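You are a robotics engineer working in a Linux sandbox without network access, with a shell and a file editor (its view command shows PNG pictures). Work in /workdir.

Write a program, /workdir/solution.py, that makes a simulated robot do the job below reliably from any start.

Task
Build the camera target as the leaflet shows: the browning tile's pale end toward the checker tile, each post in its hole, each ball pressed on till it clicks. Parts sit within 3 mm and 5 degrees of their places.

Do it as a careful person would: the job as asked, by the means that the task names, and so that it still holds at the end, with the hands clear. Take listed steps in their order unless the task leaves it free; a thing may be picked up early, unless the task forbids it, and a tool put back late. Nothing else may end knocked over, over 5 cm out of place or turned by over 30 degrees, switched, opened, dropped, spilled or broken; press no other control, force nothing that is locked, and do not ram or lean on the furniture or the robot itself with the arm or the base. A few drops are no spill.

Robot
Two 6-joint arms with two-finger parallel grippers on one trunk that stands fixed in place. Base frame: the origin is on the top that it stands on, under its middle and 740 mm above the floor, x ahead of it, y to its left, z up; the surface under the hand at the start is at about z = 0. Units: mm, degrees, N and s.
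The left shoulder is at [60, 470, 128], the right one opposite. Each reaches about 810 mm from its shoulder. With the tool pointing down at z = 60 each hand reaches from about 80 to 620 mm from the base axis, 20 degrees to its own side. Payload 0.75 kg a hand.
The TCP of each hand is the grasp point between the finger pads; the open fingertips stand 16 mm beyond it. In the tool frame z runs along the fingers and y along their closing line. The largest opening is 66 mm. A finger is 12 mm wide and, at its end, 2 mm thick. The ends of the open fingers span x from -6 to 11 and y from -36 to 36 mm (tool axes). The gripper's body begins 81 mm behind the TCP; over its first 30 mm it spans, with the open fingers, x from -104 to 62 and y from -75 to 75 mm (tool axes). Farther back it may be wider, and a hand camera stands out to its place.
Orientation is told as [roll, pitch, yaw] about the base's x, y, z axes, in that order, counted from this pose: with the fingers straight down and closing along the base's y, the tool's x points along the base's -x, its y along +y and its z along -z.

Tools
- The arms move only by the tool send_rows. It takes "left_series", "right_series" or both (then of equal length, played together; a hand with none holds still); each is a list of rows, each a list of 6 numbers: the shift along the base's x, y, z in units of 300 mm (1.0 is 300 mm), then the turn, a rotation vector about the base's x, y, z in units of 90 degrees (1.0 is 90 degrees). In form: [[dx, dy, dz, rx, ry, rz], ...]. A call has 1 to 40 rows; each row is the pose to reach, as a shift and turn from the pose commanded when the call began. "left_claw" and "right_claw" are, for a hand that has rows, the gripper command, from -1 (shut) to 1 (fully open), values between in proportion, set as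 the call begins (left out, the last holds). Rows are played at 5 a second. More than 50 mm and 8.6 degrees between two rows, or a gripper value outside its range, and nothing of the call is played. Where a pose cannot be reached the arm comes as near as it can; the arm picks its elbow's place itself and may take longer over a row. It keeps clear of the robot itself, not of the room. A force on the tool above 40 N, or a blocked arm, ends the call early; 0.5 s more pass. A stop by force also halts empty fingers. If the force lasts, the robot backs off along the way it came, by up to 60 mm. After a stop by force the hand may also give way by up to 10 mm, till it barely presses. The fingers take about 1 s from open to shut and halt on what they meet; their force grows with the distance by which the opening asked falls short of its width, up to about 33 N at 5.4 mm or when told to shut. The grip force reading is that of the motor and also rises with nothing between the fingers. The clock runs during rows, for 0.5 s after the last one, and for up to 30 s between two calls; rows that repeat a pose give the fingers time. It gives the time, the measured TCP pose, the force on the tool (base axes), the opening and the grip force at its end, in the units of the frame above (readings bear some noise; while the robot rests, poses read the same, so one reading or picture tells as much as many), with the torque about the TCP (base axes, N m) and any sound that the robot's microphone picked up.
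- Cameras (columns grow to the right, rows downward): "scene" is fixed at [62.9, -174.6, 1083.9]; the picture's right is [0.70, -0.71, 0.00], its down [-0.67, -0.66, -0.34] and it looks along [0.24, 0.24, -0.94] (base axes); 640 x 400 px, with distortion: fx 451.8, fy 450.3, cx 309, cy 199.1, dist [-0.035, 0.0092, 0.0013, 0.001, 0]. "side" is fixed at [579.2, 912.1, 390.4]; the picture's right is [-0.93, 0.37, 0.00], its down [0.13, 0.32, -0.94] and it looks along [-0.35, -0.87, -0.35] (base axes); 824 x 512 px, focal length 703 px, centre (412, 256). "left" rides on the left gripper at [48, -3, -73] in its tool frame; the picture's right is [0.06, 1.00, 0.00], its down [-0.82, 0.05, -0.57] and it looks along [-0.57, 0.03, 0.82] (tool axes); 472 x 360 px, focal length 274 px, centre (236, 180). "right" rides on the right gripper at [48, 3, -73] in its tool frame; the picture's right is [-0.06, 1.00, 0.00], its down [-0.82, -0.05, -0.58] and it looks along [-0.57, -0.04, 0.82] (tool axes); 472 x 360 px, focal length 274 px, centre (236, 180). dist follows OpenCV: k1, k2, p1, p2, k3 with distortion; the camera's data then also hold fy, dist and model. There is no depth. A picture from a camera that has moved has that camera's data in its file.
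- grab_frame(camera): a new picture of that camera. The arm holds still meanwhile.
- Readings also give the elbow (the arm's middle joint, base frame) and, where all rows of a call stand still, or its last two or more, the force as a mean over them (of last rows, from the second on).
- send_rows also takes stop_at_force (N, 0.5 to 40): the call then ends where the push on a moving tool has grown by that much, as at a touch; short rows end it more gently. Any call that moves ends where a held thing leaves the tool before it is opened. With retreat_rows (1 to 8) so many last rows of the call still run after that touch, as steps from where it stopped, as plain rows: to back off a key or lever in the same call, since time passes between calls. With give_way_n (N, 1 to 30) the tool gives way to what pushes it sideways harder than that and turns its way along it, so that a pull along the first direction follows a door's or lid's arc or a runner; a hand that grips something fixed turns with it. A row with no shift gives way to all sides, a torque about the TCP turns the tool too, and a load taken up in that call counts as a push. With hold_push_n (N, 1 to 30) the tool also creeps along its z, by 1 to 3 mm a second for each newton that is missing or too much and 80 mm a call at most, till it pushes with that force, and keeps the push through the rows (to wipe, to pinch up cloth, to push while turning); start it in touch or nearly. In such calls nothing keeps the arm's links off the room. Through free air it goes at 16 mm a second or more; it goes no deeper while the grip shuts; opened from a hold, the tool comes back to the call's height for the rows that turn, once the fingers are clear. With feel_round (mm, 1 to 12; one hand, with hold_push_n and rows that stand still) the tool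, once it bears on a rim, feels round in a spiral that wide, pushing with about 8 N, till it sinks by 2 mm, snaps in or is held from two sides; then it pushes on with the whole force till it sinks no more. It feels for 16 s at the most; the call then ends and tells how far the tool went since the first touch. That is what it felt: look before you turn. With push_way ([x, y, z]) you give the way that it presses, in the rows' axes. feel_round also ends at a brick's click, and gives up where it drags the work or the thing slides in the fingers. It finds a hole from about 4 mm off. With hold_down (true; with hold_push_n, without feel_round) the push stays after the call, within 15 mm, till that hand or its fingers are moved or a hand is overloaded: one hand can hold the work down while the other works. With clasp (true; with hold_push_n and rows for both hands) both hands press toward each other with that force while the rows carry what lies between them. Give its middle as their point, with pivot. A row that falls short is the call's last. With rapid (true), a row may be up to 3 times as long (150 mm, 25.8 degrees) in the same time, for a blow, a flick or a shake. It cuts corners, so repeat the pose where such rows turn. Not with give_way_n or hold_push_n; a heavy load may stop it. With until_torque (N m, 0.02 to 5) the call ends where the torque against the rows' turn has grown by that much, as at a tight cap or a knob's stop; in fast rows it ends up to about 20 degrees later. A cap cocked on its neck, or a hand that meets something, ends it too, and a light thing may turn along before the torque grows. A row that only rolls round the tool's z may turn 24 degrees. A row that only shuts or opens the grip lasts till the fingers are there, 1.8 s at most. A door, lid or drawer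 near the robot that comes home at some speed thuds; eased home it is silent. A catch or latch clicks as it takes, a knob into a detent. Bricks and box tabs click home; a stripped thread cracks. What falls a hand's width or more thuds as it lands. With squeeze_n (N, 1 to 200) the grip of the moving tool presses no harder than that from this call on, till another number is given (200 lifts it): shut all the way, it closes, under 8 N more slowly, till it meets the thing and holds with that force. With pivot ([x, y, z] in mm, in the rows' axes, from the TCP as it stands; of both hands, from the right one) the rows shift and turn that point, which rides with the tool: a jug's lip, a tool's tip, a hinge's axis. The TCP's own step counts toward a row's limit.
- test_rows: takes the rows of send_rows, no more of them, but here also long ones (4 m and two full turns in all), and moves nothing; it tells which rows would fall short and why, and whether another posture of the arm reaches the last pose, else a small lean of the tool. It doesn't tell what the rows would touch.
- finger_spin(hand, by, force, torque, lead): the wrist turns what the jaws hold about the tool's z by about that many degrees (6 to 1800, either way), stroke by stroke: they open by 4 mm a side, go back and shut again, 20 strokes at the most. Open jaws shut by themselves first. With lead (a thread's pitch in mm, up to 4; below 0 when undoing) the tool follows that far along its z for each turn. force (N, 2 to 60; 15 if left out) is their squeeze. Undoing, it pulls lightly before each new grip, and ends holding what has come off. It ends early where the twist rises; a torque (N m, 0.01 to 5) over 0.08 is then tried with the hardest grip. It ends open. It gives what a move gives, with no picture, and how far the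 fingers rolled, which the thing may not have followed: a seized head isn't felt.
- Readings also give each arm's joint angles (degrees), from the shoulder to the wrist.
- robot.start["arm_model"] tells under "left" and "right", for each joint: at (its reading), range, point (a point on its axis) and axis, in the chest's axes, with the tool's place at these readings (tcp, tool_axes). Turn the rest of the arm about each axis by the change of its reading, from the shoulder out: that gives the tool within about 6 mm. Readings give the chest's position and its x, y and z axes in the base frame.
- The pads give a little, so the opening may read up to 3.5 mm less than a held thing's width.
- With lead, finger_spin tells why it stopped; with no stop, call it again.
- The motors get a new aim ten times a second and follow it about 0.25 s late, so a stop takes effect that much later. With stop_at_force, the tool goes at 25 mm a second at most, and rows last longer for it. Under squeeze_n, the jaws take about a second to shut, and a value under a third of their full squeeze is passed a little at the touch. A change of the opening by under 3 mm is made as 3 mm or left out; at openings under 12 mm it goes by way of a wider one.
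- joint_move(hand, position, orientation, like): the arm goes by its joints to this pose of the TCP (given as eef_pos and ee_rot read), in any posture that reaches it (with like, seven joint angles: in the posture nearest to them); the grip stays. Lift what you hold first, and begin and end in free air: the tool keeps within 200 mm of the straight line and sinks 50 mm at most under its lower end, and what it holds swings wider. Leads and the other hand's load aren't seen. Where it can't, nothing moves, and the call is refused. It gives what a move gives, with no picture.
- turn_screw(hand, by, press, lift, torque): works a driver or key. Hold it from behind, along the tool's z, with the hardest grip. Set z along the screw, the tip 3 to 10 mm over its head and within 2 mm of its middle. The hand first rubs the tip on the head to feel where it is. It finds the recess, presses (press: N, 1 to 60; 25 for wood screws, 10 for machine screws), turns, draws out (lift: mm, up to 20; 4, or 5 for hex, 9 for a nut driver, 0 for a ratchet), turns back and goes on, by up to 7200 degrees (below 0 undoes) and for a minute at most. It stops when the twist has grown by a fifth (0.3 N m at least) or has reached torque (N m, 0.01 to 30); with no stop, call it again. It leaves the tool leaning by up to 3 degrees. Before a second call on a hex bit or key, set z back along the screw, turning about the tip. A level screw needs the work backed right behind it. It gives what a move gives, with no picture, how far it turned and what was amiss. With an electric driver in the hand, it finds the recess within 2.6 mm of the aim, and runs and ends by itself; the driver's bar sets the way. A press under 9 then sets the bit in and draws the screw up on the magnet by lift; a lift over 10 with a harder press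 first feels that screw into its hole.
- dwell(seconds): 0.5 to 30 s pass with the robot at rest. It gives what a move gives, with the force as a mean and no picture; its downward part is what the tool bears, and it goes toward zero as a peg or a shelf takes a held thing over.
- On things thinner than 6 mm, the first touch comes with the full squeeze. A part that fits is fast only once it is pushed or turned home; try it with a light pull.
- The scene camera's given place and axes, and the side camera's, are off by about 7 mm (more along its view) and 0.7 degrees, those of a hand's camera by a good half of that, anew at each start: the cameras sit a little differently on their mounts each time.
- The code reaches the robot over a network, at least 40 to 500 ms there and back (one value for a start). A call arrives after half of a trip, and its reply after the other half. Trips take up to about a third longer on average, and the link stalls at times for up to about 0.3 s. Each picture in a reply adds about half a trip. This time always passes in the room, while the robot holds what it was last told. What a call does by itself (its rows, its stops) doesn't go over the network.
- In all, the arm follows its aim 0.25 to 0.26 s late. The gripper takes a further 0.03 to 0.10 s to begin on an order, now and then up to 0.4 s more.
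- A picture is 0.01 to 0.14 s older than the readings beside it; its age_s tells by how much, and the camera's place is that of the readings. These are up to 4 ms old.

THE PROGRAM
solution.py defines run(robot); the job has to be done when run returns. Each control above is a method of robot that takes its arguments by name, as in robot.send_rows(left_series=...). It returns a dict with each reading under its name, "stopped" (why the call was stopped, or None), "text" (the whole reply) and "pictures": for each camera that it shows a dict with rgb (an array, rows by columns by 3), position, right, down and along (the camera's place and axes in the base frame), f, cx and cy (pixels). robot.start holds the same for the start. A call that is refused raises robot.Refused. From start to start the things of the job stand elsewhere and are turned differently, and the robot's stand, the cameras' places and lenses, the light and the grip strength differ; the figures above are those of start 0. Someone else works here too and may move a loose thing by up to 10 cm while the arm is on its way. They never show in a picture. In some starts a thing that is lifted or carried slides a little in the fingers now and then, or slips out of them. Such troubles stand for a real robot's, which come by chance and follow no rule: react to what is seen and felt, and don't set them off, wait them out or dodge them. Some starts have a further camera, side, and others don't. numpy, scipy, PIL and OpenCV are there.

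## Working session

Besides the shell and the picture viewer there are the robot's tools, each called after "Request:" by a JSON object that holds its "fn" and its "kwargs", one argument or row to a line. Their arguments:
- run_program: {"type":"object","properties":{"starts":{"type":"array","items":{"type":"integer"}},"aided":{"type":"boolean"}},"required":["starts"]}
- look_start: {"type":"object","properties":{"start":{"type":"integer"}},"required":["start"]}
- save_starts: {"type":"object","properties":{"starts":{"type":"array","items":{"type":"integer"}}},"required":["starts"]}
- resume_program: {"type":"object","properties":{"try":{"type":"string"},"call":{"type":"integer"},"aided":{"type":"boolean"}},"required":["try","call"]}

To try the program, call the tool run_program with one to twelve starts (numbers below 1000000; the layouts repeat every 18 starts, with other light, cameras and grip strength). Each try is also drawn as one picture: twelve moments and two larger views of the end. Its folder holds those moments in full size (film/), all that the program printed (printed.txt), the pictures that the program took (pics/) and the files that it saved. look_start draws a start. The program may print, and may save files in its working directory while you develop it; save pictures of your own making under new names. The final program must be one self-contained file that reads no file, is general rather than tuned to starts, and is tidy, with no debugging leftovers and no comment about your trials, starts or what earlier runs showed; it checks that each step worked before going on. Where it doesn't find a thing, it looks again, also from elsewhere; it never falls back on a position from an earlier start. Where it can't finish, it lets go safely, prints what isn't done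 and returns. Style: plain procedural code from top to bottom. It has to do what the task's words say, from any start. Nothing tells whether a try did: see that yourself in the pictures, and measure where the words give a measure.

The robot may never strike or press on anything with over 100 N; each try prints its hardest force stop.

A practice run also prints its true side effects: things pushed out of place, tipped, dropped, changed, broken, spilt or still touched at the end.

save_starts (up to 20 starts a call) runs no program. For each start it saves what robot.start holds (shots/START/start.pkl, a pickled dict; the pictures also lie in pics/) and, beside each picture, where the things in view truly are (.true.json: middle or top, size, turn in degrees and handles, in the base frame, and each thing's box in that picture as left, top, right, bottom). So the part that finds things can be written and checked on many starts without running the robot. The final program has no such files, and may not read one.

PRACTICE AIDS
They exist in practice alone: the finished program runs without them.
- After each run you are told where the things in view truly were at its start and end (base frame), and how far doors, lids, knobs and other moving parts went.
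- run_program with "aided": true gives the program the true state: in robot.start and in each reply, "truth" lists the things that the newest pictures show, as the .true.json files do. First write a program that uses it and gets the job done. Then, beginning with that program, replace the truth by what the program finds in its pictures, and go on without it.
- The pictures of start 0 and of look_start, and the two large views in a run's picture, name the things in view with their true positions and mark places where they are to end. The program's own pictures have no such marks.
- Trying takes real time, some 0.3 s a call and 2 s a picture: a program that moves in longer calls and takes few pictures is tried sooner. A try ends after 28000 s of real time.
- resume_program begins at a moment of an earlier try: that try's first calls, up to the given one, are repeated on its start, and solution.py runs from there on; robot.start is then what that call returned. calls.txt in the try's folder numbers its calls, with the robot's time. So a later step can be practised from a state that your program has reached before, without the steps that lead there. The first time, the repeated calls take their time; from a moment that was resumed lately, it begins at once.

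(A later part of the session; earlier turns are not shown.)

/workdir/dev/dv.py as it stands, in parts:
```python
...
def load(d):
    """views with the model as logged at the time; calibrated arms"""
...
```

```bash
cd /workdir && cat src/f_calib.py src/g_things.py src/k_handle.py
```

```text
# ---------------------------------------------------------------- survey and calibration

def survey(arm):
    """Pictures of all of the table on the arm's side."""
    views = []
    for radius, height, tilt, bearings in ((175, 320, -12, (-30, 10, 50, 90)),
                                           (400, 300, 5, range(86, -21, -21))):
        for bearing in bearings:
            pose = (shoulder(arm["side"]) @ turn("z", arm["side"] * bearing)
                    @ shift(radius, 0, height - 128) @ facing(0, tilt))
            travel(arm, joints_for(arm, pose), UNEXPLORED, FULL_OPENING)
            views.append(look(arm))
    return views


def learn_camera(arm, views):
    """Take the table's colour, and the camera's place on the hand from the fingers' outline."""
    arm["table"] = np.median([view["rgb"][:100, 100:-100] for view in views], axis=(0, 1, 2))
    fingers = (lambda eye: finger_outline(arm["gap"]), GREY, 0.05)
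    fits = [fit(view, np.eye(4), fingers, inv(arm["mount"]), [5, 5, 5, 0.5, 0.5, 0.5],
                reaches=(30, 20, 10, 4, 2, 2)) for view in views]
    fits = sorted(fits, key=lambda result: -result["match"])[:5]
    steps = [difference(arm["mount"], inv(result["pose"])) for result in fits]
    arm["camera"] = nudge(arm["mount"], np.median(steps, axis=0))


def level(pose, height):
    return shift(*pose[:2, 3], height) @ turn("z", heading(pose[:2, 0]))


def spot_plate(view, guess=None):
    """Fit the plate in one picture, even if the camera's pose is rough; None if it isn't there."""
    camera, mask = camera_pose(view), finger_mask(view)
    guesses = [guess] if guess is not None else [
        pose for _, pose in search_plane(view, SHAPES["plate"], PLATE_HEIGHT, 3, range(0, 360, 4), 4)]
    fits = [fit(view, camera, SHAPES["plate"], pose, [15, 15, 15, 3, 3, 3], mask, (12, 8, 4, 2, 2)) for pose in guesses]
    best = max(fits, key=lambda result: result["match"] * result["seen"])
    if best["match"] > 0.65 and best["seen"] > 0.4:
        return dict(best, q=view["q"], camera=camera)
    return spot_plate(view) if guess is not None else None


def solve_arm(arm, sightings, camera):
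    """Fit base, joint offsets and camera to sightings of the plate. Returns the plate's pose."""
    spread = np.r_[6, 6, 6, 0.5, 0.5, 1, 1, 1, 2.5, 2.5, 2.5, 0.3, 0.3, 0.6, 0.5, 0.5, 0.5, 50, 50, 10]
    floor = np.diag(np.repeat([0.5, 0.1], 3) ** 2)
    weights = [inv(np.linalg.cholesky(4 * inv(seen["information"]) + floor)) for seen in sightings]
    pivot, tips, plate = shoulder(arm["side"]), shift(3, 0, 16), level(sightings[-1]["pose"], PLATE_HEIGHT)

    def take(x):
        arm["base"] = nudge(pivot, np.r_[x[:5], 0]) @ inv(pivot)
        arm["offsets"] = x[5:11]
        arm["camera"] = nudge(tips, x[11:17]) @ inv(tips) @ camera
        return nudge(plate, np.r_[x[17:19], 0, 0, 0, x[19]])

    def errors(x):
        pose = take(x)
        misses = [weight @ difference(seen["pose"], seen["camera"]
                                      @ inv(hand_pose(arm, seen["q"]) @ arm["camera"]) @ pose)
                  for seen, weight in zip(sightings, weights)]
        return np.r_[np.ravel(misses), x / spread]

    return take(least_squares(errors, np.zeros(20), x_scale=spread, loss="soft_l1", f_scale=2).x)


def calibrate(arm, views, plate):
    """Look at the plate from well-spread postures and fit the arm's model to what is seen."""
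    camera = arm["camera"]
    sightings = [seen for seen in (spot_plate(view, plate) for view in views
                                   if in_view(view, plate[:3, 3], 0)) if seen]
    postures = [q for distance in (240, 300)
                for q in viewpoints(arm, plate[:3, 3], distance, UNEXPLORED, (-15, 0, 15, 30))]
    chosen = [seen["q"] for seen in sightings] + [arm["q"]]
    for _ in range(5):
        chosen.append(max(postures, key=lambda q: norm((q - np.array(chosen)) * [2, 2, 2, 2, 2, 0.7], axis=1).min()))
    for q in sorted(chosen[-5:], key=lambda q: q[5]):
        if sightings:
            plate = solve_arm(arm, sightings, camera)
        travel(arm, q, UNEXPLORED)
        sightings += filter(None, [spot_plate(look(arm), plate)])
    arm["sightings"] = sightings
    return solve_arm(arm, sightings, camera) if len(sightings) > 3 else None


def in_view(view, point, margin):
    pixel = project(view, apply(inv(camera_pose(view)), point))
    return bool(np.all((pixel > margin) & (pixel < np.array(view["rgb"].shape[1::-1]) - margin)))


def first_sight(views):
    """The plate's pose from the pictures that show most dark ground."""
    def darkness(view):
        dark = (view["rgb"] / view["arm"]["table"]).mean(axis=2) < 0.5
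        flat, _ = from_above(view, np.uint8(dark & (finger_mask(view) == 0)), PLATE_HEIGHT, 5, 300)
        return cv2.erode(cv2.dilate(flat, np.ones((5, 5))), np.ones((15, 15))).sum()

    for view in sorted(views, key=darkness, reverse=True):
        seen = spot_plate(view)
        if seen:
            return level(seen["pose"], PLATE_HEIGHT)
    return None


# ---------------------------------------------------------------- parts and grasps
# A thing is a dict with a name and a pose; a part that is in its place has "done" set.

def bodies(name):
    """A thing's bulk as rounded boxes: half sizes in x and y, radius, lowest and highest z."""
    if name in HOLES:
        return [(0, 0, *cylinder) for cylinder in post_cylinders(name)]
    if name in TILE_HALF:
        return [(*TILE_HALF[name], 0, -TILE_HEIGHT, 0)]
    return {"ball": [(0, 0, BALL_RADIUS, -BALL_RADIUS, BALL_RADIUS), (0, 0, NECK_RADIUS, -NECK_END, 0)],
            "plate": [(*PLATE_HALF, 0, -PLATE_HEIGHT, RIM_HEIGHT)],
            "block": [(125, 30, 0, -20, 0)],
            "strip": [(120, 20, 0, -8, 5)]}[name]


def body_points(half_x, half_y, radius, low, high):
    if not radius:
        return block_points((-half_x, -half_y, low), (half_x, half_y, high), 17)
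    return np.vstack([circle((0, 0, z), radius, 12)[:, :3]
                      for z in np.linspace(low, high, int((high - low) / 20) + 2)])


def thing_points(thing):
    return np.vstack([body_points(*body) for body in bodies(thing["name"])])


def solids_of(things):
    """The table and the things as solids; a post that stands loose gets a wider berth."""
    solids = [TABLE]
    for thing in things:
        if thing["name"] == "leaflet":
            solids += [solid(thing["pose"] @ shift(0, -97) @ turn("x", -36), 210, 0, 5, 0, 330, 8),
                       solid(thing["pose"] @ shift(0, 125), 2000, 0, 20, 0, 900, 8)]
            continue
        loose = not thing.get("done") and thing["name"] != "plate"
        solids += [solid(thing["pose"], *body, 2 * loose + 3 * (loose and thing["name"] in HOLES))
                   for body in bodies(thing["name"])]
    return np.array(solids)


def width_of(name):
    if name in TILE_HALF:
        return 2 * TILE_HALF[name][1]
    return 2 * (SHAFT_RADIUS if name in HOLES else BALL_RADIUS)


def grasps_of(name):
    """Ways to hold a part, as pairs of the tool's pose in the part's frame and a cost."""
    if name in TILE_HALF:
        return [(shift(z=5 * abs(np.sin(np.radians(tilt))) - 9) @ facing(azimuth, tilt) @ shift(-3.5, 0, -16),
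                 abs(tilt) / 10) for tilt in (0, 15, -15, 30, -30) for azimuth in (0, 180)]
    pad = shift(-3.5, 0, -9)
    if name == "ball":
        return [(facing(0, tilt) @ pad, abs(tilt) / 10) for tilt in (0, 15, -15, 30, 45, -45)]
    grasps = []
    for tilt in (0, 15, 30, 45, 60, -45):
        lowest = max(20, SHAFT_TOP[name] + STUD_LENGTH - 50 / np.cos(np.radians(tilt)))
        heights = np.arange(lowest, SHAFT_TOP[name] - 9, 15)[:3]
        grasps += [(shift(z=height) @ facing(0, tilt) @ pad, abs(tilt - 20) / 20 + height / 25 + 2 * (tilt < 0))
                   for height in heights]
    return grasps


def spins_of(name):
    """The turns about a part's z axis that leave it looking the same."""
    return {"checker tile": [0, 180], "browning tile": [0]}.get(name, range(0, 360, 15))


def strain(q):
    """A cost that grows as a posture gets stretched, twisted or near a limit."""
    if joint_room(q) < 0:
        return np.inf
    return 12 / (joint_room(q) + 2) + abs(q[3]) / 40 + abs(q[5]) / 200 + (max(90 - q[2], 0) / 35) ** 2


def crowding(arm, tool, points, solids):
    """A cost that grows as the hand comes near things at a tool pose and on the way there."""
    q, spare = joints_for(arm, tool), 20
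    if clearance(apply(tool, points), solids[:2]) < -1:
        return np.inf
    for pose in (tool, tool @ shift(z=-25), tool @ shift(z=-50), shift(z=35) @ tool):
        passed = joints_for(arm, pose)
        spare = min(spare, room_at(arm, passed, points, solids[2:]))
        if spare < 0 or joint_room(passed) < 0 or abs(passed - q).max() > 40:
            return np.inf
    return 20 / (spare + 2) - 20 / 22


def best_spin(arm, name, pose, grasp, solids, slack, budget=np.inf):
    """The cheapest turn of a grasp about a part at a pose, as cost and spin (None if none will do)."""
    points = hand_points(min(width_of(name) + slack, FULL_OPENING))
    tools = {spin: pose @ turn("z", spin) @ grasp for spin in spins_of(name)}
    best = budget, None
    for cost, spin in sorted((strain(joints_for(arm, tool)), spin) for spin, tool in tools.items()
                             if abs(tool[2, 1]) < 0.12):
        if cost < best[0]:
            cost += crowding(arm, tools[spin], points, solids)
        if cost < best[0]:
            best = cost, spin
    return best


def plan_move(arms, thing, goal, things, budget=np.inf):
    """The cheapest arm, grasp and spins that take a part to a goal; None if there are none."""
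    name, plan = thing["name"], None
    solids = solids_of([other for other in things if other is not thing])
    for grasp, cost in sorted(grasps_of(name), key=lambda pair: pair[1]):
        for arm in arms:
            taking, take = best_spin(arm, name, thing["pose"], grasp, solids, 24, budget - cost)
            if take is None:
                continue
            giving, give = best_spin(arm, name, goal, grasp, solids, 12, budget - cost - taking)
            if give is not None:
                budget = cost + taking + giving
                plan = {"cost": budget, "arm": arm, "thing": thing, "goal": goal,
                        "grasp": grasp, "take": take, "give": give}
    return plan


def upright(name, pose):
    """The same pose of a round part, with its y axis level."""
    if name in TILE_HALF:
        return pose
    azimuth = heading(pose[:2, 2]) if lean(pose) > 20 else 0
    swing = turn("z", heading(pose[:2, 2]))
    return shift(*pose[:3, 3]) @ swing @ turn("y", lean(pose)) @ inv(swing) @ turn("z", azimuth)


def place_of(name, plate):
    if name in POCKETS:
        return plate @ shift(*POCKETS[name], TILE_HEIGHT)
    return plate @ shift(*HOLES[name])


def ball_seat(post):
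    return post["pose"] @ shift(z=SHAFT_TOP[post["name"]] + NECK_END)


# ---------------------------------------------------------------- handling a part

def hidden(view, target, things):
    """The pixels where the fingers or other parts hide the target."""
    mask, arm = finger_mask(view), view["arm"]
    to_camera = inv(camera_pose(view))
    farthest = apply(to_camera @ target["pose"], thing_points(target))[:, 2].max()
    for thing in things:
        if thing is target or thing["name"] not in PARTS:
            continue
        pose = inv(arm["camera"]) @ thing["in_hand"] if thing is arm["held"] else to_camera @ thing["pose"]
        for body in bodies(thing["name"]):
            points = apply(pose, body_points(*body))
            if 20 < points[:, 2].min() < farthest:
                cover(view, mask, points, 3)
    return mask


def refit(view, thing, things, spread, reaches=(16, 8, 4, 2, 2)):
    """Correct a thing's pose from a picture. Returns whether it was seen near there."""
    result = fit(view, camera_pose(view), SHAPES[thing["name"]], thing["pose"], spread,
                 hidden(view, thing, things), reaches)
    note("refit", thing, result)
    found = result["match"] > 0.6 and result["seen"] > 0.15
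    if found:
        thing["pose"] = result["pose"]
    return found


def refit_held(view, spread):
    """Correct the held part's pose in the fingers from a picture."""
    thing = view["arm"]["held"]
    result = fit(view, view["arm"]["camera"], SHAPES[thing["name"]], thing["in_hand"], spread,
                 finger_mask(view), (16, 8, 4, 2, 2))
    note("held", dict(thing, pose=thing["in_hand"]), result)
    if result["match"] < 0.5:
        raise Setback(f"the {thing['name']} isn't in the fingers as it should be")
    thing["in_hand"] = result["pose"]


def grip(arm, opening):
    return send(arm, [arm["aim"]] * 5, opening)


def pick(plan, things):
    arm, thing = plan["arm"], plan["thing"]
    name, tool = thing["name"], thing["pose"] @ turn("z", plan["take"]) @ plan["grasp"]
    travel(arm, joints_for(arm, tool @ shift(z=-50)), solids_of(things), min(width_of(name) + 24, FULL_OPENING))
    for back in (25, 0):
        if not refit(look(arm), thing, things, [5, 5, 3, 1, 1, 4]):
            raise Setback(f"the {name} isn't where it was")
        thing["pose"] = upright(name, thing["pose"])
        tool = thing["pose"] @ turn("z", plan["take"]) @ plan["grasp"]
        settle(arm, tool @ shift(z=-back), 0.7 + back / 20)
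    grip(arm, 0)
    note("gap", arm)
    if abs(arm["gap"] - width_of(name) + 1.5) > 3.5:
        raise Setback(f"the fingers missed the {name}")
    arm["held"], thing["in_hand"] = thing, inv(hand_pose(arm)) @ thing["pose"]
    thing["in_hand"][1, 3] = 0
    follow(arm, straight(arm, hand_pose(arm), shift(z=35) @ hand_pose(arm), 12))
    refit_held(look(arm), [2, 0.5, 2, 1, 4, 1])


def aim_at(arm, goal, height=0):
    """The tool pose that holds the part at a height over a goal."""
    return goal @ shift(z=height) @ inv(arm["held"]["in_hand"])


def nearest_spin(name, goal, pose):
    """The goal turned about its axis to where it looks the same and is nearest to the pose."""
    angle = heading((inv(goal) @ pose)[:2, 0])
    return goal @ turn("z", {"checker tile": 180 * round(angle / 180), "browning tile": 0}.get(name, angle))


def offset_from(arm, goal):
    """Where the held part is, in the goal's frame."""
    return (inv(goal) @ hand_pose(arm) @ arm["held"]["in_hand"])[:3, 3]


def work_in(arm, goal, entry):
    """Lower the held part past the height where it enters, rubbing in widening circles if it won't."""
    centre = np.array([0, 0, entry - 4.0])
    for radius in (0, 1, 1.5, 2, 2, 2.5, 3, 3.5):
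        angles = np.linspace(0, 720, 25 if radius else 0)
        spiral = [apply(turn("z", angle), (radius * min(angle / 90, 1, (720 - angle) / 270), 0, 0)) for angle in angles]
        path = [joints_for(arm, aim_at(arm, goal @ shift(*centre + point))) for point in spiral]
        r = follow(arm, path or straight(arm, hand_pose(arm), aim_at(arm, goal, entry - 4), 1.5))
        offset = offset_from(arm, goal)
        note("rub", radius, offset, centre, r[arm["hand"] + "_force"])
        if offset[2] < entry - 2.3:
            return True
        centre[:2] = (centre[:2] - 0.4 * offset[:2]).clip(-2, 2)
    return False
```

```bash
cd /workdir && for f in dev/x3.py dev/log.py dev/tru.py dev/dv.py dev/mk.sh dev/ed.py tmp/p1.py tmp/tab.py; do echo "#### $f"; cat $f; done; cat runs/014_start8/printed.txt | head -120; ls runs/014_start8
```

```text
#### dev/x3.py
ERR=1.0;rng=np.random.default_rng(0)
PARTS=[*POCKETS,*HOLES,'ball']
def note(k,*a):
    if k in('refit','held'):
        t,r=a;(print if r['match']<.75 else lambda *a:0)('  ',k,t['name'][:5],'m%.2f s%.2f'%(r['match'],r['seen']),difference(t['pose'],r['pose']));LOG.append(dict(k='fit',what=k,name=t['name'],prior=t['pose'].copy(),res=r))
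    elif k=='rub': print('   rub',*a)
    elif k=='gap': print('   gap',a[0]['gap'])
def setup(robot):
    arms = {h: start_arm(robot, h) for h in SIDES}; views = {}; plate = None
    for h, arm in arms.items():
        views[h] = survey(arm); learn_camera(arm, views[h])
        if plate is None: plate = first_sight(views[h])
        p = calibrate(arm, views[h], plate); arm['plate']=p
        travel(arm, PARKED, UNEXPLORED)
    robot.grab_frame(camera='scene')
    T = {(t['name'], tuple(t['centre'])): t for e in LOG if 'r' in e for t in e['r'].get('truth') or []}
    things=true_things(T.values())
    for h,a in arms.items():
        a['base']=things[0]['pose']@inv(a['plate'])@a['base']
        LOG.append(dict(k='cal', hand=h, plate=things[0]['pose'], model={k: a[k] for k in ('base', 'offsets', 'camera', 'table')}))
    return list(arms.values()),things
def place(plan,things,post):
    arm,thing=plan['arm'],plan['thing'];name=thing['name'];plate=things[0]
    depth={'ball':STUD_LENGTH}.get(name,PIN_LENGTH if name in HOLES else RIM_HEIGHT)
    others=[t for t in things if t is not thing]
    tool=plan['goal']@turn('z',plan['give'])@plan['grasp']
    goal=nearest_spin(name,plan['goal'],tool@thing['in_hand'])
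    travel(arm,joints_for(arm,aim_at(arm,goal,depth+30)),solids_of(others))
    for h in (12,3):
        v=look(arm);refit_held(v,[1,.5,1,1,3,1])
        refit(v,plate,things,[3,3,3,1,1,1] if h>4 else [1,1,1,.3,.3,.3])
        for t in things:
            if t.get('done'): t['pose']=plate['pose']@t['local']
        if post: refit(v,post,things,[.7,.7,.3,1,1,1],(8,4,2,2))
        goal=nearest_spin(name,ball_seat(post) if post else place_of(name,plate['pose']),hand_pose(arm)@thing['in_hand'])
        if h==3: goal=goal@turn('z',0)@shift(*ERR*unit(rng.normal(size=2)))
        settle(arm,aim_at(arm,goal,depth+h),.8 if h==3 else 1.5)
    print('  at',offset_from(arm,goal))
    if not work_in(arm,goal,depth): print('NOT IN')
    side=offset_from(arm,goal)*[1,1,0];goal=goal@shift(*side)
    r=follow(arm,straight(arm,hand_pose(arm),aim_at(arm,goal,-1),1.5))
    print('  down',offset_from(arm,goal),r[arm['hand']+'_force'])
    for F in ((6,10,14,18,22,26,30) if post else (5,)):
        r=follow(arm,[joints_for(arm,aim_at(arm,goal,0))]*2,push=F)
        print('  F',F,difference(goal,hand_pose(arm)@thing['in_hand']),r[arm['hand']+'_force'],arm['gap'])
        if r.get('heard'): break
    v=look(arm)
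    follow(arm,[arm['q']]);thing['pose']=hand_pose(arm)@thing['in_hand'];arm['held']=None
    grip(arm,min(width_of(name)+12,66))
    follow(arm,straight(arm,hand_pose(arm),hand_pose(arm)@shift(z=-50),12))
    v=look(arm);refit(v,plate,things,[1,1,1,.3,.3,.3]);thing['pose']=goal;refit(v,thing,things,[2,2,2,3,3,3])
    thing['done']=True;thing['local']=inv(plate['pose'])@goal
    print(' truth',[(t['centre'],t['tilt']) for t in robot_.truth if norm(np.array(t['centre'][:2])-goal[:2,3])<25])
def job(robot):
    global robot_;robot_=robot
    arms,things=setup(robot);plate=things[0];last=None
    for grp in (POCKETS,HOLES,'b'):
        while 1:
            if grp=='b': J=[(b,ball_seat(p),p) for p in things if p['name'] in HOLES and p.get('done') and not p.get('ball') for b in things if b['name']=='ball' and not b.get('done')]
            else: J=[(t,place_of(t['name'],plate['pose']),None) for t in things if t['name'] in grp and not t.get('done')]
            J.sort(key=lambda j:SHAFT_TOP.get((j[2] or j[0])['name'],0));p=None
            for th,g,post in J:
                p=plan_move(arms,th,g,things)
                if p: break
            if not p: break
            if last and last is not p['arm']: travel(last,PARKED,solids_of(things))
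            last=p['arm'];print(th['name'],last['hand'],lean(p['grasp']).round(),robot.n,robot.clock)
            pick(p,things);place(p,things,post)
            if post: post['ball']=1
    travel(last,PARKED,solids_of(things))
run = wrap(job)
#### dev/log.py


import pickle, time, traceback
LOG = []
class Spy:
    def __init__(s, r): s.r = r; s.start = r.start; s.Refused = r.Refused; s.n = 0; s.clock = 0; s.truth = r.start.get('truth')
    def __getattr__(s, k):
        def call(**kw):
            out = getattr(s.r, k)(**kw); s.n += 1
            if out.get('clock') is not None: s.clock = out['clock']
            if out.get('truth'): s.truth = out['truth']
            LOG.append(dict(k=k, n=s.n, kw=kw, r=out))
            if out.get('stopped'): print('STOP', s.n, out['stopped'][:110])
            if out.get('heard'): print('HEARD', s.n, out['heard'])
            return out
        return call
_follow = follow
def follow(arm, path, *a, **k):
    q0 = arm['q'].copy(); r = _follow(arm, path, *a, **k)
    LOG.append(dict(k='follow', hand=arm['hand'], q0=q0, path=np.array(path), q=arm['q'].copy(), aim=arm['aim'].copy(), trim=arm['trim'].copy()))
    return r
_look = look
def look(arm):
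    v = _look(arm); LOG[-1].update(gap=arm['gap'], q=v['q'], model={k: arm[k] for k in ('base', 'offsets', 'camera', 'table')}, hand=arm['hand'], held=arm['held'] and dict(arm['held'])); v['n'] = LOG[-1]['n']
    return v
def wrap(job):
    def run(robot):
        np.set_printoptions(precision=1, suppress=True, linewidth=200)
        spy = Spy(robot); LOG.append(dict(k='start', r=robot.start)); t = time.process_time()
        try: job(spy)
        except Exception: traceback.print_exc()
        print('cpu %.0f' % (time.process_time() - t))
        pickle.dump(LOG, open('log.pkl', 'wb'))
    return run
#### dev/tru.py

def true_thing(t):
    n=t['name'];P=shift(*t['centre'])@turn('z',t['yaw'])
    n={'marker ball':'ball','target plate':'plate','post block':'block','peg strip':'strip'}.get(n,n)
    if n in HOLES:
        if t['tilt']: P=P@turn('z',-90)@turn('y',t['tilt'])
        P=upright(n,P@shift(z=14-t['size'][2]/2))
    elif n in TILE_HALF: P=P@shift(z=8)
    elif n=='ball': P=shift(*t['centre'])@shift(z=1)
    elif n=='leaflet': P[2,3]=0
    else: P[2,3]={'plate':PLATE_HEIGHT,'block':20,'strip':8}[n]
    return {'name':n,'pose':P}
def true_things(T):
    return sorted([true_thing(t) for t in T],key=lambda t:t['name']!='plate')
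#### dev/dv.py
import os;os.environ['OMP_NUM_THREADS']='1';os.environ['OPENBLAS_NUM_THREADS']='1'
import sys,glob,pickle,time,json
from sol import *
import sol
from base import show
np.set_printoptions(precision=2,suppress=True,linewidth=170)
def mkarm(s,hand):
    mount=inv(read_tool(s,hand))@read_camera(s['pictures'][hand])
    return {"hand":hand,"side":SIDES[hand],"base":np.eye(4),"offsets":np.zeros(6),"mount":mount,"camera":mount,"table":None,"held":None}
def mkview(arm,p,gap):
    return {"arm":arm,"q":inverse(arm['side'],read_camera(p)@inv(arm['mount'])),"gap":gap,"rgb":np.float32(p['rgb']),"f":p['f'],"centre":np.array([p['cx'],p['cy']])-.5}
def draw(view,camera,items,f=1,mask=None,gam=.75):
    im=np.uint8(255*(view['rgb']/255)**gam)
    if mask is not None: im[cv2.morphologyEx(mask,cv2.MORPH_GRADIENT,np.ones((2,2)))>0]=(255,0,255)
    im=cv2.resize(im,None,fx=f,fy=f,interpolation=cv2.INTER_CUBIC)
    for shape,pose in items:
        o=shape[0](apply(inv(pose),camera[:3,3]))
        for u in project(view,apply(inv(camera)@pose,o[:,:3])):
            if abs(u).max()<2000: cv2.circle(im,tuple(int(v) for v in (u+.5)*f),0 if f<2 else 1,(0,255,0),-1)
    return im
def load(d):
    """views with the model as logged at the time; calibrated arms"""
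    L=pickle.load(open(d+'/log.pkl','rb'));s=L[0]['r']
    arms={h:mkarm(s,h) for h in SIDES} if 'left' in s['pictures'] and 'right' in s['pictures'] else {h:{"hand":h,"side":SIDES[h],"held":None} for h in SIDES}
    V=[]
    for e in L:
        if e['k']=='grab_frame' and 'model' in e:
            h=e['hand'];arms[h].update(e['model']);p=e['r']['pictures'][h]
            V.append({"arm":arms[h],"q":e['q'],"gap":e['gap'],"rgb":np.float32(p['rgb']),"f":p['f'],"centre":np.array([p['cx'],p['cy']])-.5,'n':e['n'],'truth':e['r'].get('truth'),'held':e['held'],'hand':h})
        if e['k']=='cal': arms[e['hand']].update(e['model']);arms[e['hand']]['plate']=e['plate']
    return L,arms,V
def truths(L):
    T={}
    for e in L:
        for t in (e.get('r') or {}).get('truth') or []: T.setdefault((t['name'],tuple(t['centre'])),t)
    return list(T.values())
def align(L,arms):
    """move both arms' frames so that the plate is where it truly is"""
    t=next(t for t in truths(L) if t['name']=='target plate');P=shift(*t['centre'][:2],PLATE_HEIGHT)@turn('z',t['yaw'])
    for a in arms.values():
        a['base']=P@inv(a['plate'])@a['base'];a['plate']=P
    return P
exec(open('/workdir/dev/tru.py').read())
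#### dev/mk.sh
#!/bin/bash
# usage: mk.sh [footer]  -> solution.py ; always refreshes dev/sol.py
cd /workdir; cat src/[a-z]_*.py > dev/sol.py
if [ -n "$1" ]; then cat dev/sol.py "$@" > solution.py; fi
#### dev/ed.py
def sub(f,a,b):
    s=open('/workdir/'+f).read();assert s.count(a)>=1,(f,a);open('/workdir/'+f,'w').write(s.replace(a,b))
#### tmp/p1.py
import sys;sys.path.insert(0,'dev')
from dv import *
arms=[{"hand":h,"side":SIDES[h],"base":np.eye(4),"offsets":np.zeros(6)} for h in SIDES]
def tilt(g): return int(round(np.degrees(np.arctan2(np.hypot(*g[:2,2])*np.sign(-g[2,0]),-g[2,2]))))
def layout(i):
    T={}
    for f in glob.glob(f'shots/{i}/pics/*.true.json'):
        for t in json.load(open(f))['things']: T[(t['name'],tuple(t['centre']))]=t
    return true_things(T.values())
if __name__=='__main__':
  for i in map(int,sys.argv[1:]):
    things=layout(i);plate=things[0]['pose'];s=f'{i}:';t0=time.time()
    for grp in (POCKETS,HOLES,'b'):
        while 1:
            if grp=='b': J=[(b,ball_seat(p),p) for p in things if p['name'] in HOLES and not p.get('ball') for b in things if b['name']=='ball' and not b.get('done')]
            else: J=[(t,place_of(t['name'],plate),None) for t in things if t['name'] in grp and not t.get('done')]
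            if not J: break
            J.sort(key=lambda j:SHAFT_TOP.get((j[2] or j[0])['name'],0))
            for th,g,post in J:
                p=plan_move(arms,th,g,things)
                if p: break
            else: th,g,post=J[0]
            s+=f" {(post or th)['name'][:2]}"+(f"[{p['arm']['hand'][0]}{tilt(p['grasp'])} {p['cost']:.0f}]" if p else ' NONE')
            th.update(pose=g,done=True)
            if post: post['ball']=1
    print(s,'%.0fs'%(time.time()-t0),flush=True)
#### tmp/tab.py
import json,glob
for i in range(18):
    T={}
    for f in glob.glob(f'shots/{i}/pics/*.true.json'):
        for t in json.load(open(f))['things']:
            T[(t['name'],tuple(t['centre']))]=t
    s=f'{i}: '
    for k in sorted(T):
        t=T[k];c=t['centre']
        n=t['name'].split()[0][:3]
        if n=='mar': s+=f"o({c[0]:.0f},{c[1]:.0f}{','+str(c[2]) if c[2]!=14 else ''}{' T'+str(t['tilt']) if t['tilt'] else ''}) "
        elif t['name'].endswith(' post'): s+=f"{n}({c[0]:.0f},{c[1]:.0f}{' L'+str(t['yaw']) if t['tilt'] else ''}{' z'+str(t['foot_top_z'][0]) if not t['tilt'] and t['foot_top_z'][0] else ''}) "
        else: s+=f"{n}({c[0]:.0f},{c[1]:.0f},{t['yaw']:.0f}) "
    print(s)
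checker tile right 180.0 66 137.2
   gap 49.0
  at [-0.5 -0.4  6.7]
   rub 0 [-0.4 -0.   0.9] [0. 0. 0.] [-1.2, -0.5, 3.0]
  down [ 0.1 -0.   0.9] [-2.3, -3.6, 3.4]
  F 5 [0.1 0.1 0.8 0.1 0.  0. ] [-1.3, -0.8, 6.9] 49.0
 truth [([279.0, -62.0, 30.0], 0)]
browning tile right 180.0 91 171.9
   gap 34.9
  at [-0.2  0.2  6.6]
   rub 0 [0.4 0.3 4.2] [0. 0. 0.] [1.5, 2.8, 6.8]
   rub 1 [0.6 0.3 4.1] [-0.2 -0.1  0. ] [-5.8, -5.7, 0.9]
   rub 1.5 [1.6 1.1 4. ] [-0.4 -0.2  0. ] [-3.1, -1.7, 2.4]
   rub 2 [-1.3 -0.6  1.5] [-1.1 -0.7  0. ] [-8.7, -8.9, -0.5]
  down [ 0.2 -0.1 -0. ] [5.0, 6.6, 7.4]
  F 5 [ 0.2 -0.1 -0.   0.1  0.   0. ] [-7.0, -8.6, 3.0] 34.9
 truth [([385.0, -53.0, 30.0], 0)]
purple post left 165.0 122 232.5
   gap 14.4
  at [-0.7 -0.3 13.8]
   rub 0 [ 0.5  0.4 11.9] [ 0.  0. 10.] [0.9, -0.9, 3.4]
   rub 1 [0.7 0.6 8.7] [-0.2 -0.2 10. ] [5.4, -6.8, 2.5]
  down [ 0.2  0.2 -0.3] [-1.8, 3.1, 3.5]
  F 5 [ 0.1 -0.  -0.4 -0.1  0.1 -0.1] [7.9, -9.7, 2.9] 14.4
 truth [([422.0, 12.0, 37.0], 0)]
yellow post left 165.0 148 273.9
   gap 14.4
  at [-0.2 -0.8 17. ]
   rub 0 [-0.2 -0.2 10.4] [ 0.  0. 10.] [0.3, -2.2, 3.5]
  down [ 0.4 -0.2 -0.3] [0.1, -1.0, 3.7]
  F 5 [ 0.4 -0.1 -0.5  0.   0.1  0.1] [6.3, -9.9, 2.3] 14.4
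 truth [([302.0, 2.0, 44.0], 0)]
green post left 165.0 173 309.5
   gap 14.4
  at [ 0.5 -0.1 18. ]
   rub 0 [ 0.8  0.7 11.6] [ 0.  0. 10.] [-0.2, 0.1, 3.1]
  down [ 0.3 -0.  -0.5] [0.5, -0.6, 4.1]
  F 5 [ 0.3 -0.1 -0.6 -0.1  0.   0.1] [8.0, -8.8, 3.4] 14.4
 truth [([417.0, 62.0, 52.0], 0)]
blue post left 165.0 197 347.3
   gap 14.7
  at [ 0.2  0.2 17.3]
   rub 0 [ 1.4  0.2 10.2] [ 0.  0. 10.] [1.3, 0.4, 1.8]
  down [ 0.2  0.2 -0.5] [0.2, -1.1, 4.6]
  F 5 [ 0.3  0.2 -0.6  0.2  0.   0. ] [-4.6, 7.0, 4.4] 14.7
 truth [([358.0, 57.0, 59.0], 0)]
red post left 120.0 219 378.2
   gap 14.4
  at [-0.3  0.1 17.7]
   rub 0 [-0.4 -0.2 13.2] [ 0.  0. 10.] [-0.7, 0.5, 5.5]
   rub 1 [ 1.6 -0.2  7.7] [ 0.2  0.1 10. ] [0.3, -11.7, -3.3]
  down [-0.3  0.3 -0.9] [0.2, -1.7, 3.6]
  F 5 [-0.4  0.  -0.8 -0.  -0.   0.1] [-0.4, 12.1, 7.1] 14.4
 truth [([238.0, 47.0, 67.0], 0)]
ball right 165.0 246 434.2
   gap 22.1
  at [ 0.3 -0.5 12.9]
   rub 0 [-0.9  0.1  6.7] [0. 0. 4.] [1.8, 1.2, 4.7]
   rub 1 [-2.6 -0.3  6.4] [ 0.4 -0.1  4. ] [10.8, 12.9, 0.1]
   rub 1.5 [ 0.1 -0.7  3.6] [1.4 0.1 4. ] [-2.5, -3.0, 0.8]
  down [-0.5  0.6  1.9] [-2.7, -2.8, 3.4]
  F 6 [ 0.6 -0.8  0.9 -0.1 -0.1  0.1] [-2.2, -3.7, 6.6] 22.1
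  F 10 [ 0.8 -0.5  0.8 -0.1 -0.1  0.1] [2.9, 2.1, 14.4] 22.1
  F 14 [ 0.8 -0.8  0.7 -0.1 -0.1 -0.1] [4.3, 3.7, 15.6] 22.1
HEARD 273 snap
  F 18 [ 0.5 -1.2 -0.4 -0.1  0.  -0.1] [1.5, -1.3, 20.9] 22.1
 truth [([422.0, 12.0, 37.0], 0), ([422.0, 12.0, 72.0], 0)]
ball right 180.0 278 489.4
   gap 21.1
  at [ 0.3 -0.2 12. ]
   rub 0 [0.  0.  4.2] [0. 0. 4.] [1.4, 3.4, 3.3]
  down [0.4 0.3 0.8] [1.0, 1.2, 5.7]
  F 6 [ 0.2  0.5  0.7  0.3 -0.  -0. ] [1.0, 0.9, 9.9] 21.1
  F 10 [ 0.2  0.6  0.7  0.2  0.  -0. ] [-1.2, -3.7, 11.1] 21.1
  F 14 [ 0.2  0.3  0.5  0.2 -0.1 -0. ] [3.6, 8.2, 14.8] 21.1
HEARD 302 snap
  F 18 [ 0.   0.4 -0.3  0.1  0.1 -0. ] [-0.2, -0.5, 17.5] 21.1
 truth [([302.0, 2.0, 44.0], 0), ([302.0, 2.0, 86.0], 0)]
ball right 150.0 307 532.5
   gap 21.1
   refit plate m0.00 s0.00 [0. 0. 0. 0. 0. 0.]
   refit plate m0.00 s0.00 [0. 0. 0. 0. 0. 0.]
  at [-1.  -0.2  9.5]
   rub 0 [-1.   0.1  3.4] [0. 0. 4.] [5.6, 8.3, 1.9]
  down [ 0.5 -0.8  1.8] [6.9, 12.0, 5.0]
  F 6 [ 0.3  0.6  1.6  0.4 -0.3 -0. ] [4.6, 8.8, 10.9] 21.1
  F 10 [ 0.2  0.5  1.6  0.4 -0.1  0. ] [-0.8, -2.3, 9.6] 21.1
  F 14 [0.1 0.5 1.4 0.5 0.1 0.1] [3.0, 5.6, 16.7] 21.1
HEARD 331 snap
  F 18 [-0.1  0.4  0.8  0.4  0.1  0. ] [-4.4, -6.2, 15.8] 21.1
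   refit plate m0.00 s0.00 [0. 0. 0. 0. 0. 0.]
 truth [([417.0, 62.0, 52.0], 0), ([417.0, 62.0, 101.0], 0)]
ball right 165.0 336 576.3
   gap 21.8
  at [-0.1  0.2  9.9]
   rub 0 [0.1 0.4 3.7] [0. 0. 4.] [10.8, 18.0, 3.2]
  down [-0.1  0.2  1.8] [10.4, 17.9, 3.1]
  F 6 [-0.8  0.   1.5  0.1  0.1  0.2] [-2.7, -5.6, 4.7] 21.8
  F 10 [-0.7  0.3  1.4  0.2  0.1  0.2] [-3.1, -2.9, 9.1] 21.8
  F 14 [-0.8  0.4  1.3  0.2  0.2  0.1] [-5.5, -8.2, 11.9] 21.8
HEARD 361 snap
  F 18 [-1.3  0.5  0.3  0.4  0.1  0.1] [4.5, 8.3, 22.4] 21.8
 truth [([358.0, 57.0, 59.0], 0), ([358.0, 57.0, 116.0], 0)]
ball right 165.0 366 619.9
   gap 22.1
  at [ 0.1 -0.8 10.4]
   rub 0 [ 0.2 -0.5  3.6] [0. 0. 4.] [-0.2, 3.0, 4.1]
  down [0.3 0.2 0.9] [-2.2, -6.1, 2.8]
  F 6 [ 0.1 -0.2  0.8  0.1  0.2  0.1] [0.5, -0.7, 10.6] 22.1
  F 10 [ 0.3 -0.2  0.7  0.1  0.1  0. ] [0.7, -0.6, 12.6] 22.1
  F 14 [ 0.2 -0.1  0.6  0.1  0.1  0. ] [1.0, 1.3, 17.2] 22.1
HEARD 388 snap
  F 18 [-0.1 -0.3 -0.6 -0.1  0.1  0.1] [-0.8, -1.9, 19.7] 22.1
 truth [([238.0, 47.0, 67.0], 0), ([238.0, 47.0, 131.0], 0)]
cpu 54
calls.txt
film
film.png
log.pkl
pics
printed.txt
solution.py
```

View /workdir/start0/pics/000_scene.png

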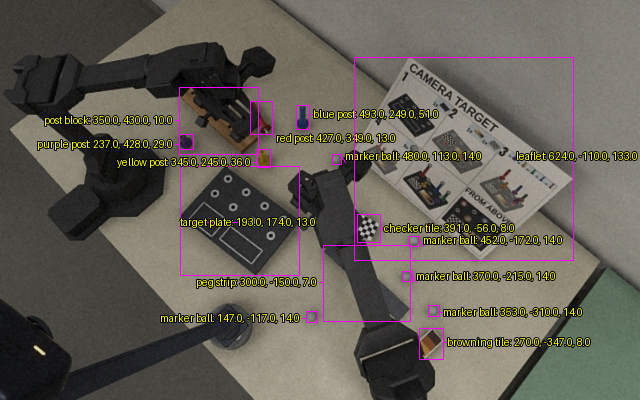

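```bash
cd /workdir && cat dev/base.py | sed -n 1,51p; python tmp/tab.py; cat > tmp/s1.py <<'E'
import sys;sys.path.insert(0,'dev')
from dv import *
L,arms,V=load(sys.argv[1])
ims=[np.uint8(v['rgb']) for v in V[:30]]
ims=[cv2.resize(i,None,fx=.55,fy=.55,interpolation=cv2.INTER_AREA) for i in ims]
g=np.vstack([np.hstack(ims[i:i+5]) for i in range(0,30,5)])
cv2.imwrite('tmp/a.png',g[...,::-1])
E
python tmp/s1.py runs/010_start37
```

```text
import numpy as np, cv2, pickle
from scipy.spatial.transform import Rotation as Ro
from scipy import ndimage as ndi
from scipy.optimize import least_squares
np.set_printoptions(precision=2,suppress=True,linewidth=170)
R0=np.diag([-1.,1,-1])
def rot(rpy): return Ro.from_euler('xyz',rpy,degrees=True).as_matrix()@R0
def rv(v): return Ro.from_rotvec(np.asarray(v,float),degrees=True).as_matrix()
def vr(R): return Ro.from_matrix(R).as_rotvec(degrees=True)
def Rz(a):
    c,s=np.cos(np.radians(a)),np.sin(np.radians(a)); return np.array([[c,-s,0],[s,c,0],[0,0,1.]])
def Ry(a):
    c,s=np.cos(np.radians(a)),np.sin(np.radians(a)); return np.array([[c,0,s],[0,1.,0],[-s,0,c]])
def T(R,p):
    M=np.eye(4);M[:3,:3]=R;M[:3,3]=p;return M
def ap(M,P): return np.asarray(P,float)@M[:3,:3].T+M[:3,3]
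inv=np.linalg.inv
def camT(p):
    R=np.array([p['right'],p['down'],p['along']]).T
    u,_,v=np.linalg.svd(R)
    return T(u@v,p['position'])
def proj(p,Pc):
    x=Pc[...,0]/Pc[...,2];y=Pc[...,1]/Pc[...,2]
    if 'dist' in p:
        k1,k2,p1,p2,k3=p['dist'];r=x*x+y*y;g=1+r*(k1+r*(k2+r*k3))
        x,y=x*g+2*p1*x*y+p2*(r+2*x*x),y*g+p1*(r+2*y*y)+2*p2*x*y
    return np.stack([p['f']*x+p['cx']-.5,p.get('fy',p['f'])*y+p['cy']-.5],-1)
SG={'left':-1,'right':1}
def fk(h,q):
    s=SG[h]
    R=Rz(s*q[0])@Ry(q[1]);p=np.array([60,-470.*s,128])+R@[59.6,0,300]
    R=R@Ry(q[2]);p=p+R@[0,0,300]
    R=R@Rz(s*q[3])@Ry(q[4]);p=p+R@[0,0,199.7]
    return T(R@Rz(s*q[5]),p)
def q6(r,h): return np.array(r[h+'_joint angles'])[[0,1,3,4,5,6]]
def ik(h,M,q0):
    def f(q):
        N=fk(h,q);return np.r_[N[:3,3]-M[:3,3],3*vr(N[:3,:3]@M[:3,:3].T)]
    return least_squares(f,q0).x
def pose(r,h): return T(rot(r[h+'_ee_rot']),r[h+'_eef_pos'])
def show(name,ims,cols,f=1):
    ims=[cv2.resize(i,None,fx=f,fy=f,interpolation=cv2.INTER_CUBIC) if f!=1 else i for i in ims]
    H=max(i.shape[0] for i in ims);W=max(i.shape[1] for i in ims)
    ims=[np.pad(i,((0,H-i.shape[0]),(0,W-i.shape[1]),(0,0))) for i in ims]
    ims+= [np.zeros_like(ims[0])]*(-len(ims)%cols)
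    cv2.imwrite(name,np.vstack([np.hstack(ims[j:j+cols]) for j in range(0,len(ims),cols)])[...,::-1])
def rectify(p,M,x0,x1,y0,y1,z,res):
    # M: plane frame -> camera
    X,Y=np.meshgrid(np.arange(x0,x1,res),np.arange(y1,y0,-res))
    uv=proj(p,ap(M,np.stack([X,Y,X*0+z],-1))).astype(np.float32)
    return cv2.remap(p['rgb'],uv[...,0],uv[...,1],cv2.INTER_CUBIC)
0: blu(493,249) bro(270,-347,-6) che(391,-56,-75) gre(452,463) lea(624,-110,-90) o(147,-117) o(353,-310) o(370,-215) o(452,-172) o(480,113) peg(300,-150,-90) pos(350,430,-90) pur(237,428) red(427,349 L160.0) tar(193,174,-83) yel(345,245) 
1: blu(406,423) bro(307,-286,-78) che(313,-131,-123) gre(146,321 L-112.0) lea(504,-132,-91) o(63,83) o(107,-183) o(130,77) o(150,-260) o(410,142) peg(200,-150,-90) pos(250,430,-90) pur(186,393) red(291,617 L-75.0) tar(258,114,-92) yel(78,153) 
2: blu(372,175) bro(359,-435,-73) che(272,-534,104) gre(168,92) lea(563,-332,-91) o(142,-246) o(163,-8) o(323,-333) o(374,-241) o(399,-327) peg(250,-350,-90) pos(300,230,-90) pur(468,216) red(187,348 L-1.0) tar(355,-49,-93) yel(398,336) 
3: blu(521,274) bro(202,-174,-107) che(455,-232,-174) gre(451,330) lea(625,-274,-89) o(173,50) o(304,-494) o(369,-238) o(371,-378) o(516,23) peg(300,-300,-90) pos(350,280,-90) pur(542,140) red(423,224 L7.0) tar(354,4,-91) yel(212,-24) 
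4: blu(162,36) bro(377,-364,-126) che(339,-239,159) gre(486,25) lea(565,-307,-91) o(76,-264) o(175,-70) o(212,-495) o(249,-402,22.0) o(308,-150) peg(247,-337,-88) pos(300,280,-90) pur(398,202) red(408,413 L-132.0) tar(355,1,-91) yel(494,287) 
5: blu(338,578) bro(392,-339,-165) che(453,-145,79) gre(530,184) lea(620,-184,-92) o(76,-127) o(161,-367) o(240,-143) o(349,-128) o(442,-31) peg(300,-200,-90) pos(350,380,-90) pur(471,309) red(181,295 L29.0) tar(250,90,69) yel(555,353) 
6: blu(345,140) bro(38,-125,-5) che(320,-238,43) gre(157,228) lea(506,-280,-89) o(130,-80) o(271,-330) o(307,-520) o(330,-467) o(338,-380) peg(200,-300,-90) pos(250,280,-90) pur(160,114) red(149,343 L86.0) tar(296,-21,-88) yel(410,178) 
7: blu(132,239) bro(452,-201,1) che(453,-116,68) gre(446,406) lea(624,-184,-90) o(104,-311) o(226,-100) o(236,-168) o(340,-360) o(486,-348) peg(300,-200,-90) pos(350,380,-90) pur(267,290) red(296,577 L-66.0) tar(384,88,-85) yel(276,359) 
8: blu(338,178) bro(445,-407,-74) che(411,-182,12) gre(248,287) lea(627,-173,-90) o(188,-397) o(220,-310) o(292,-261,22.0) o(377,-362) o(379,-290) peg(300,-250,-90) pos(350,330,-90) pur(373,526) red(495,296 L-16.0) tar(333,-7,5) yel(277,129) 
9: blu(502,459) bro(194,-304,24) che(212,-79,-72) gre(299,617) lea(608,-128,-89) o(163,151) o(176,-202) o(389,14) o(415,-198) o(434,-48) peg(300,-150,-90) pos(350,430,-90) pur(454,527) red(269,448 L-3.0) tar(353,167,-90) yel(454,369) 
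10: blu(546,332) bro(336,-340,-34) che(412,-101,-129) gre(223,488) o(108,101) o(134,-263) o(145,-66) o(237,-140) o(284,283) peg(300,-150,-90) pos(350,430,-90) pur(418,594) red(432,461 L100.0) tar(374,129,-91) yel(182,94) 
11: blu(546,211) bro(312,-425,125) che(413,-339,71) gre(204,307) lea(617,-187,-90) o(151,-179) o(164,5) o(210,141) o(223,-74) o(441,-43) peg(300,-200,-90) pos(350,380,-90) pur(266,344) red(477,319 L97.0) tar(382,114,-93) yel(214,204) 
12: blu(101,33) bro(379,-306,-164) che(124,-63,-24) gre(152,110) lea(564,-263,-87) o(141,-252) o(148,-350) o(200,27) o(250,-487) o(337,-396) peg(250,-300,-90) pos(305,287,-89) pur(194,364) red(223,284 L-90.0) tar(334,-30,88) yel(519,303) 
13: blu(442,270) bro(234,-517,-133) che(169,-191,-60) gre(265,484) lea(556,-267,-93) o(153,-98) o(162,-302) o(323,-269) o(328,-172) o(375,-196) peg(250,-300,-90) pos(297,294,-86) pur(196,401 L-72.0) red(474,62 L-42.0) tar(311,-6,-88) yel(124,244) 
14: blu(165,196) bro(368,-256,-127) che(389,-105,149) gre(362,297) lea(559,-158,-86) o(101,-209) o(150,-365) o(219,-446) o(258,-297,22.0) o(390,33) peg(235,-268,-82) pos(300,280,-90) pur(422,98) red(432,359 L-168.0) tar(196,12,4) yel(446,176) 
15: blu(564,368) bro(424,-392,66) che(456,-153,-64) gre(263,397) lea(620,-166,-91) o(77,-98) o(208,-195) o(311,-398) o(370,-155) o(375,-253) peg(300,-200,-90) pos(350,380,-90) pur(429,263) red(171,267 L106.0) tar(369,70,92) yel(443,389) 
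16: blu(194,287) bro(351,-369,100) che(80,-161,-98) gre(409,-14) lea(562,-191,-92) o(102,-280) o(221,-469) o(358,-278) o(378,-153) o(397,-215) peg(250,-300,-90) pos(370,269,-65) pur(508,194 L-67.0) red(334,471 L-93.0) tar(235,-16,-88) yel(187,390) 
17: blu(563,172) bro(422,-280,-85) che(346,-498,-129) gre(137,169) lea(608,-293,-95) o(171,-373) o(191,-71) o(228,-217) o(240,-34) o(456,-198) peg(300,-300,-90) pos(350,280,-90) pur(468,267) red(197,56 L-143.0) tar(376,-34,-95) yel(591,53) 
```

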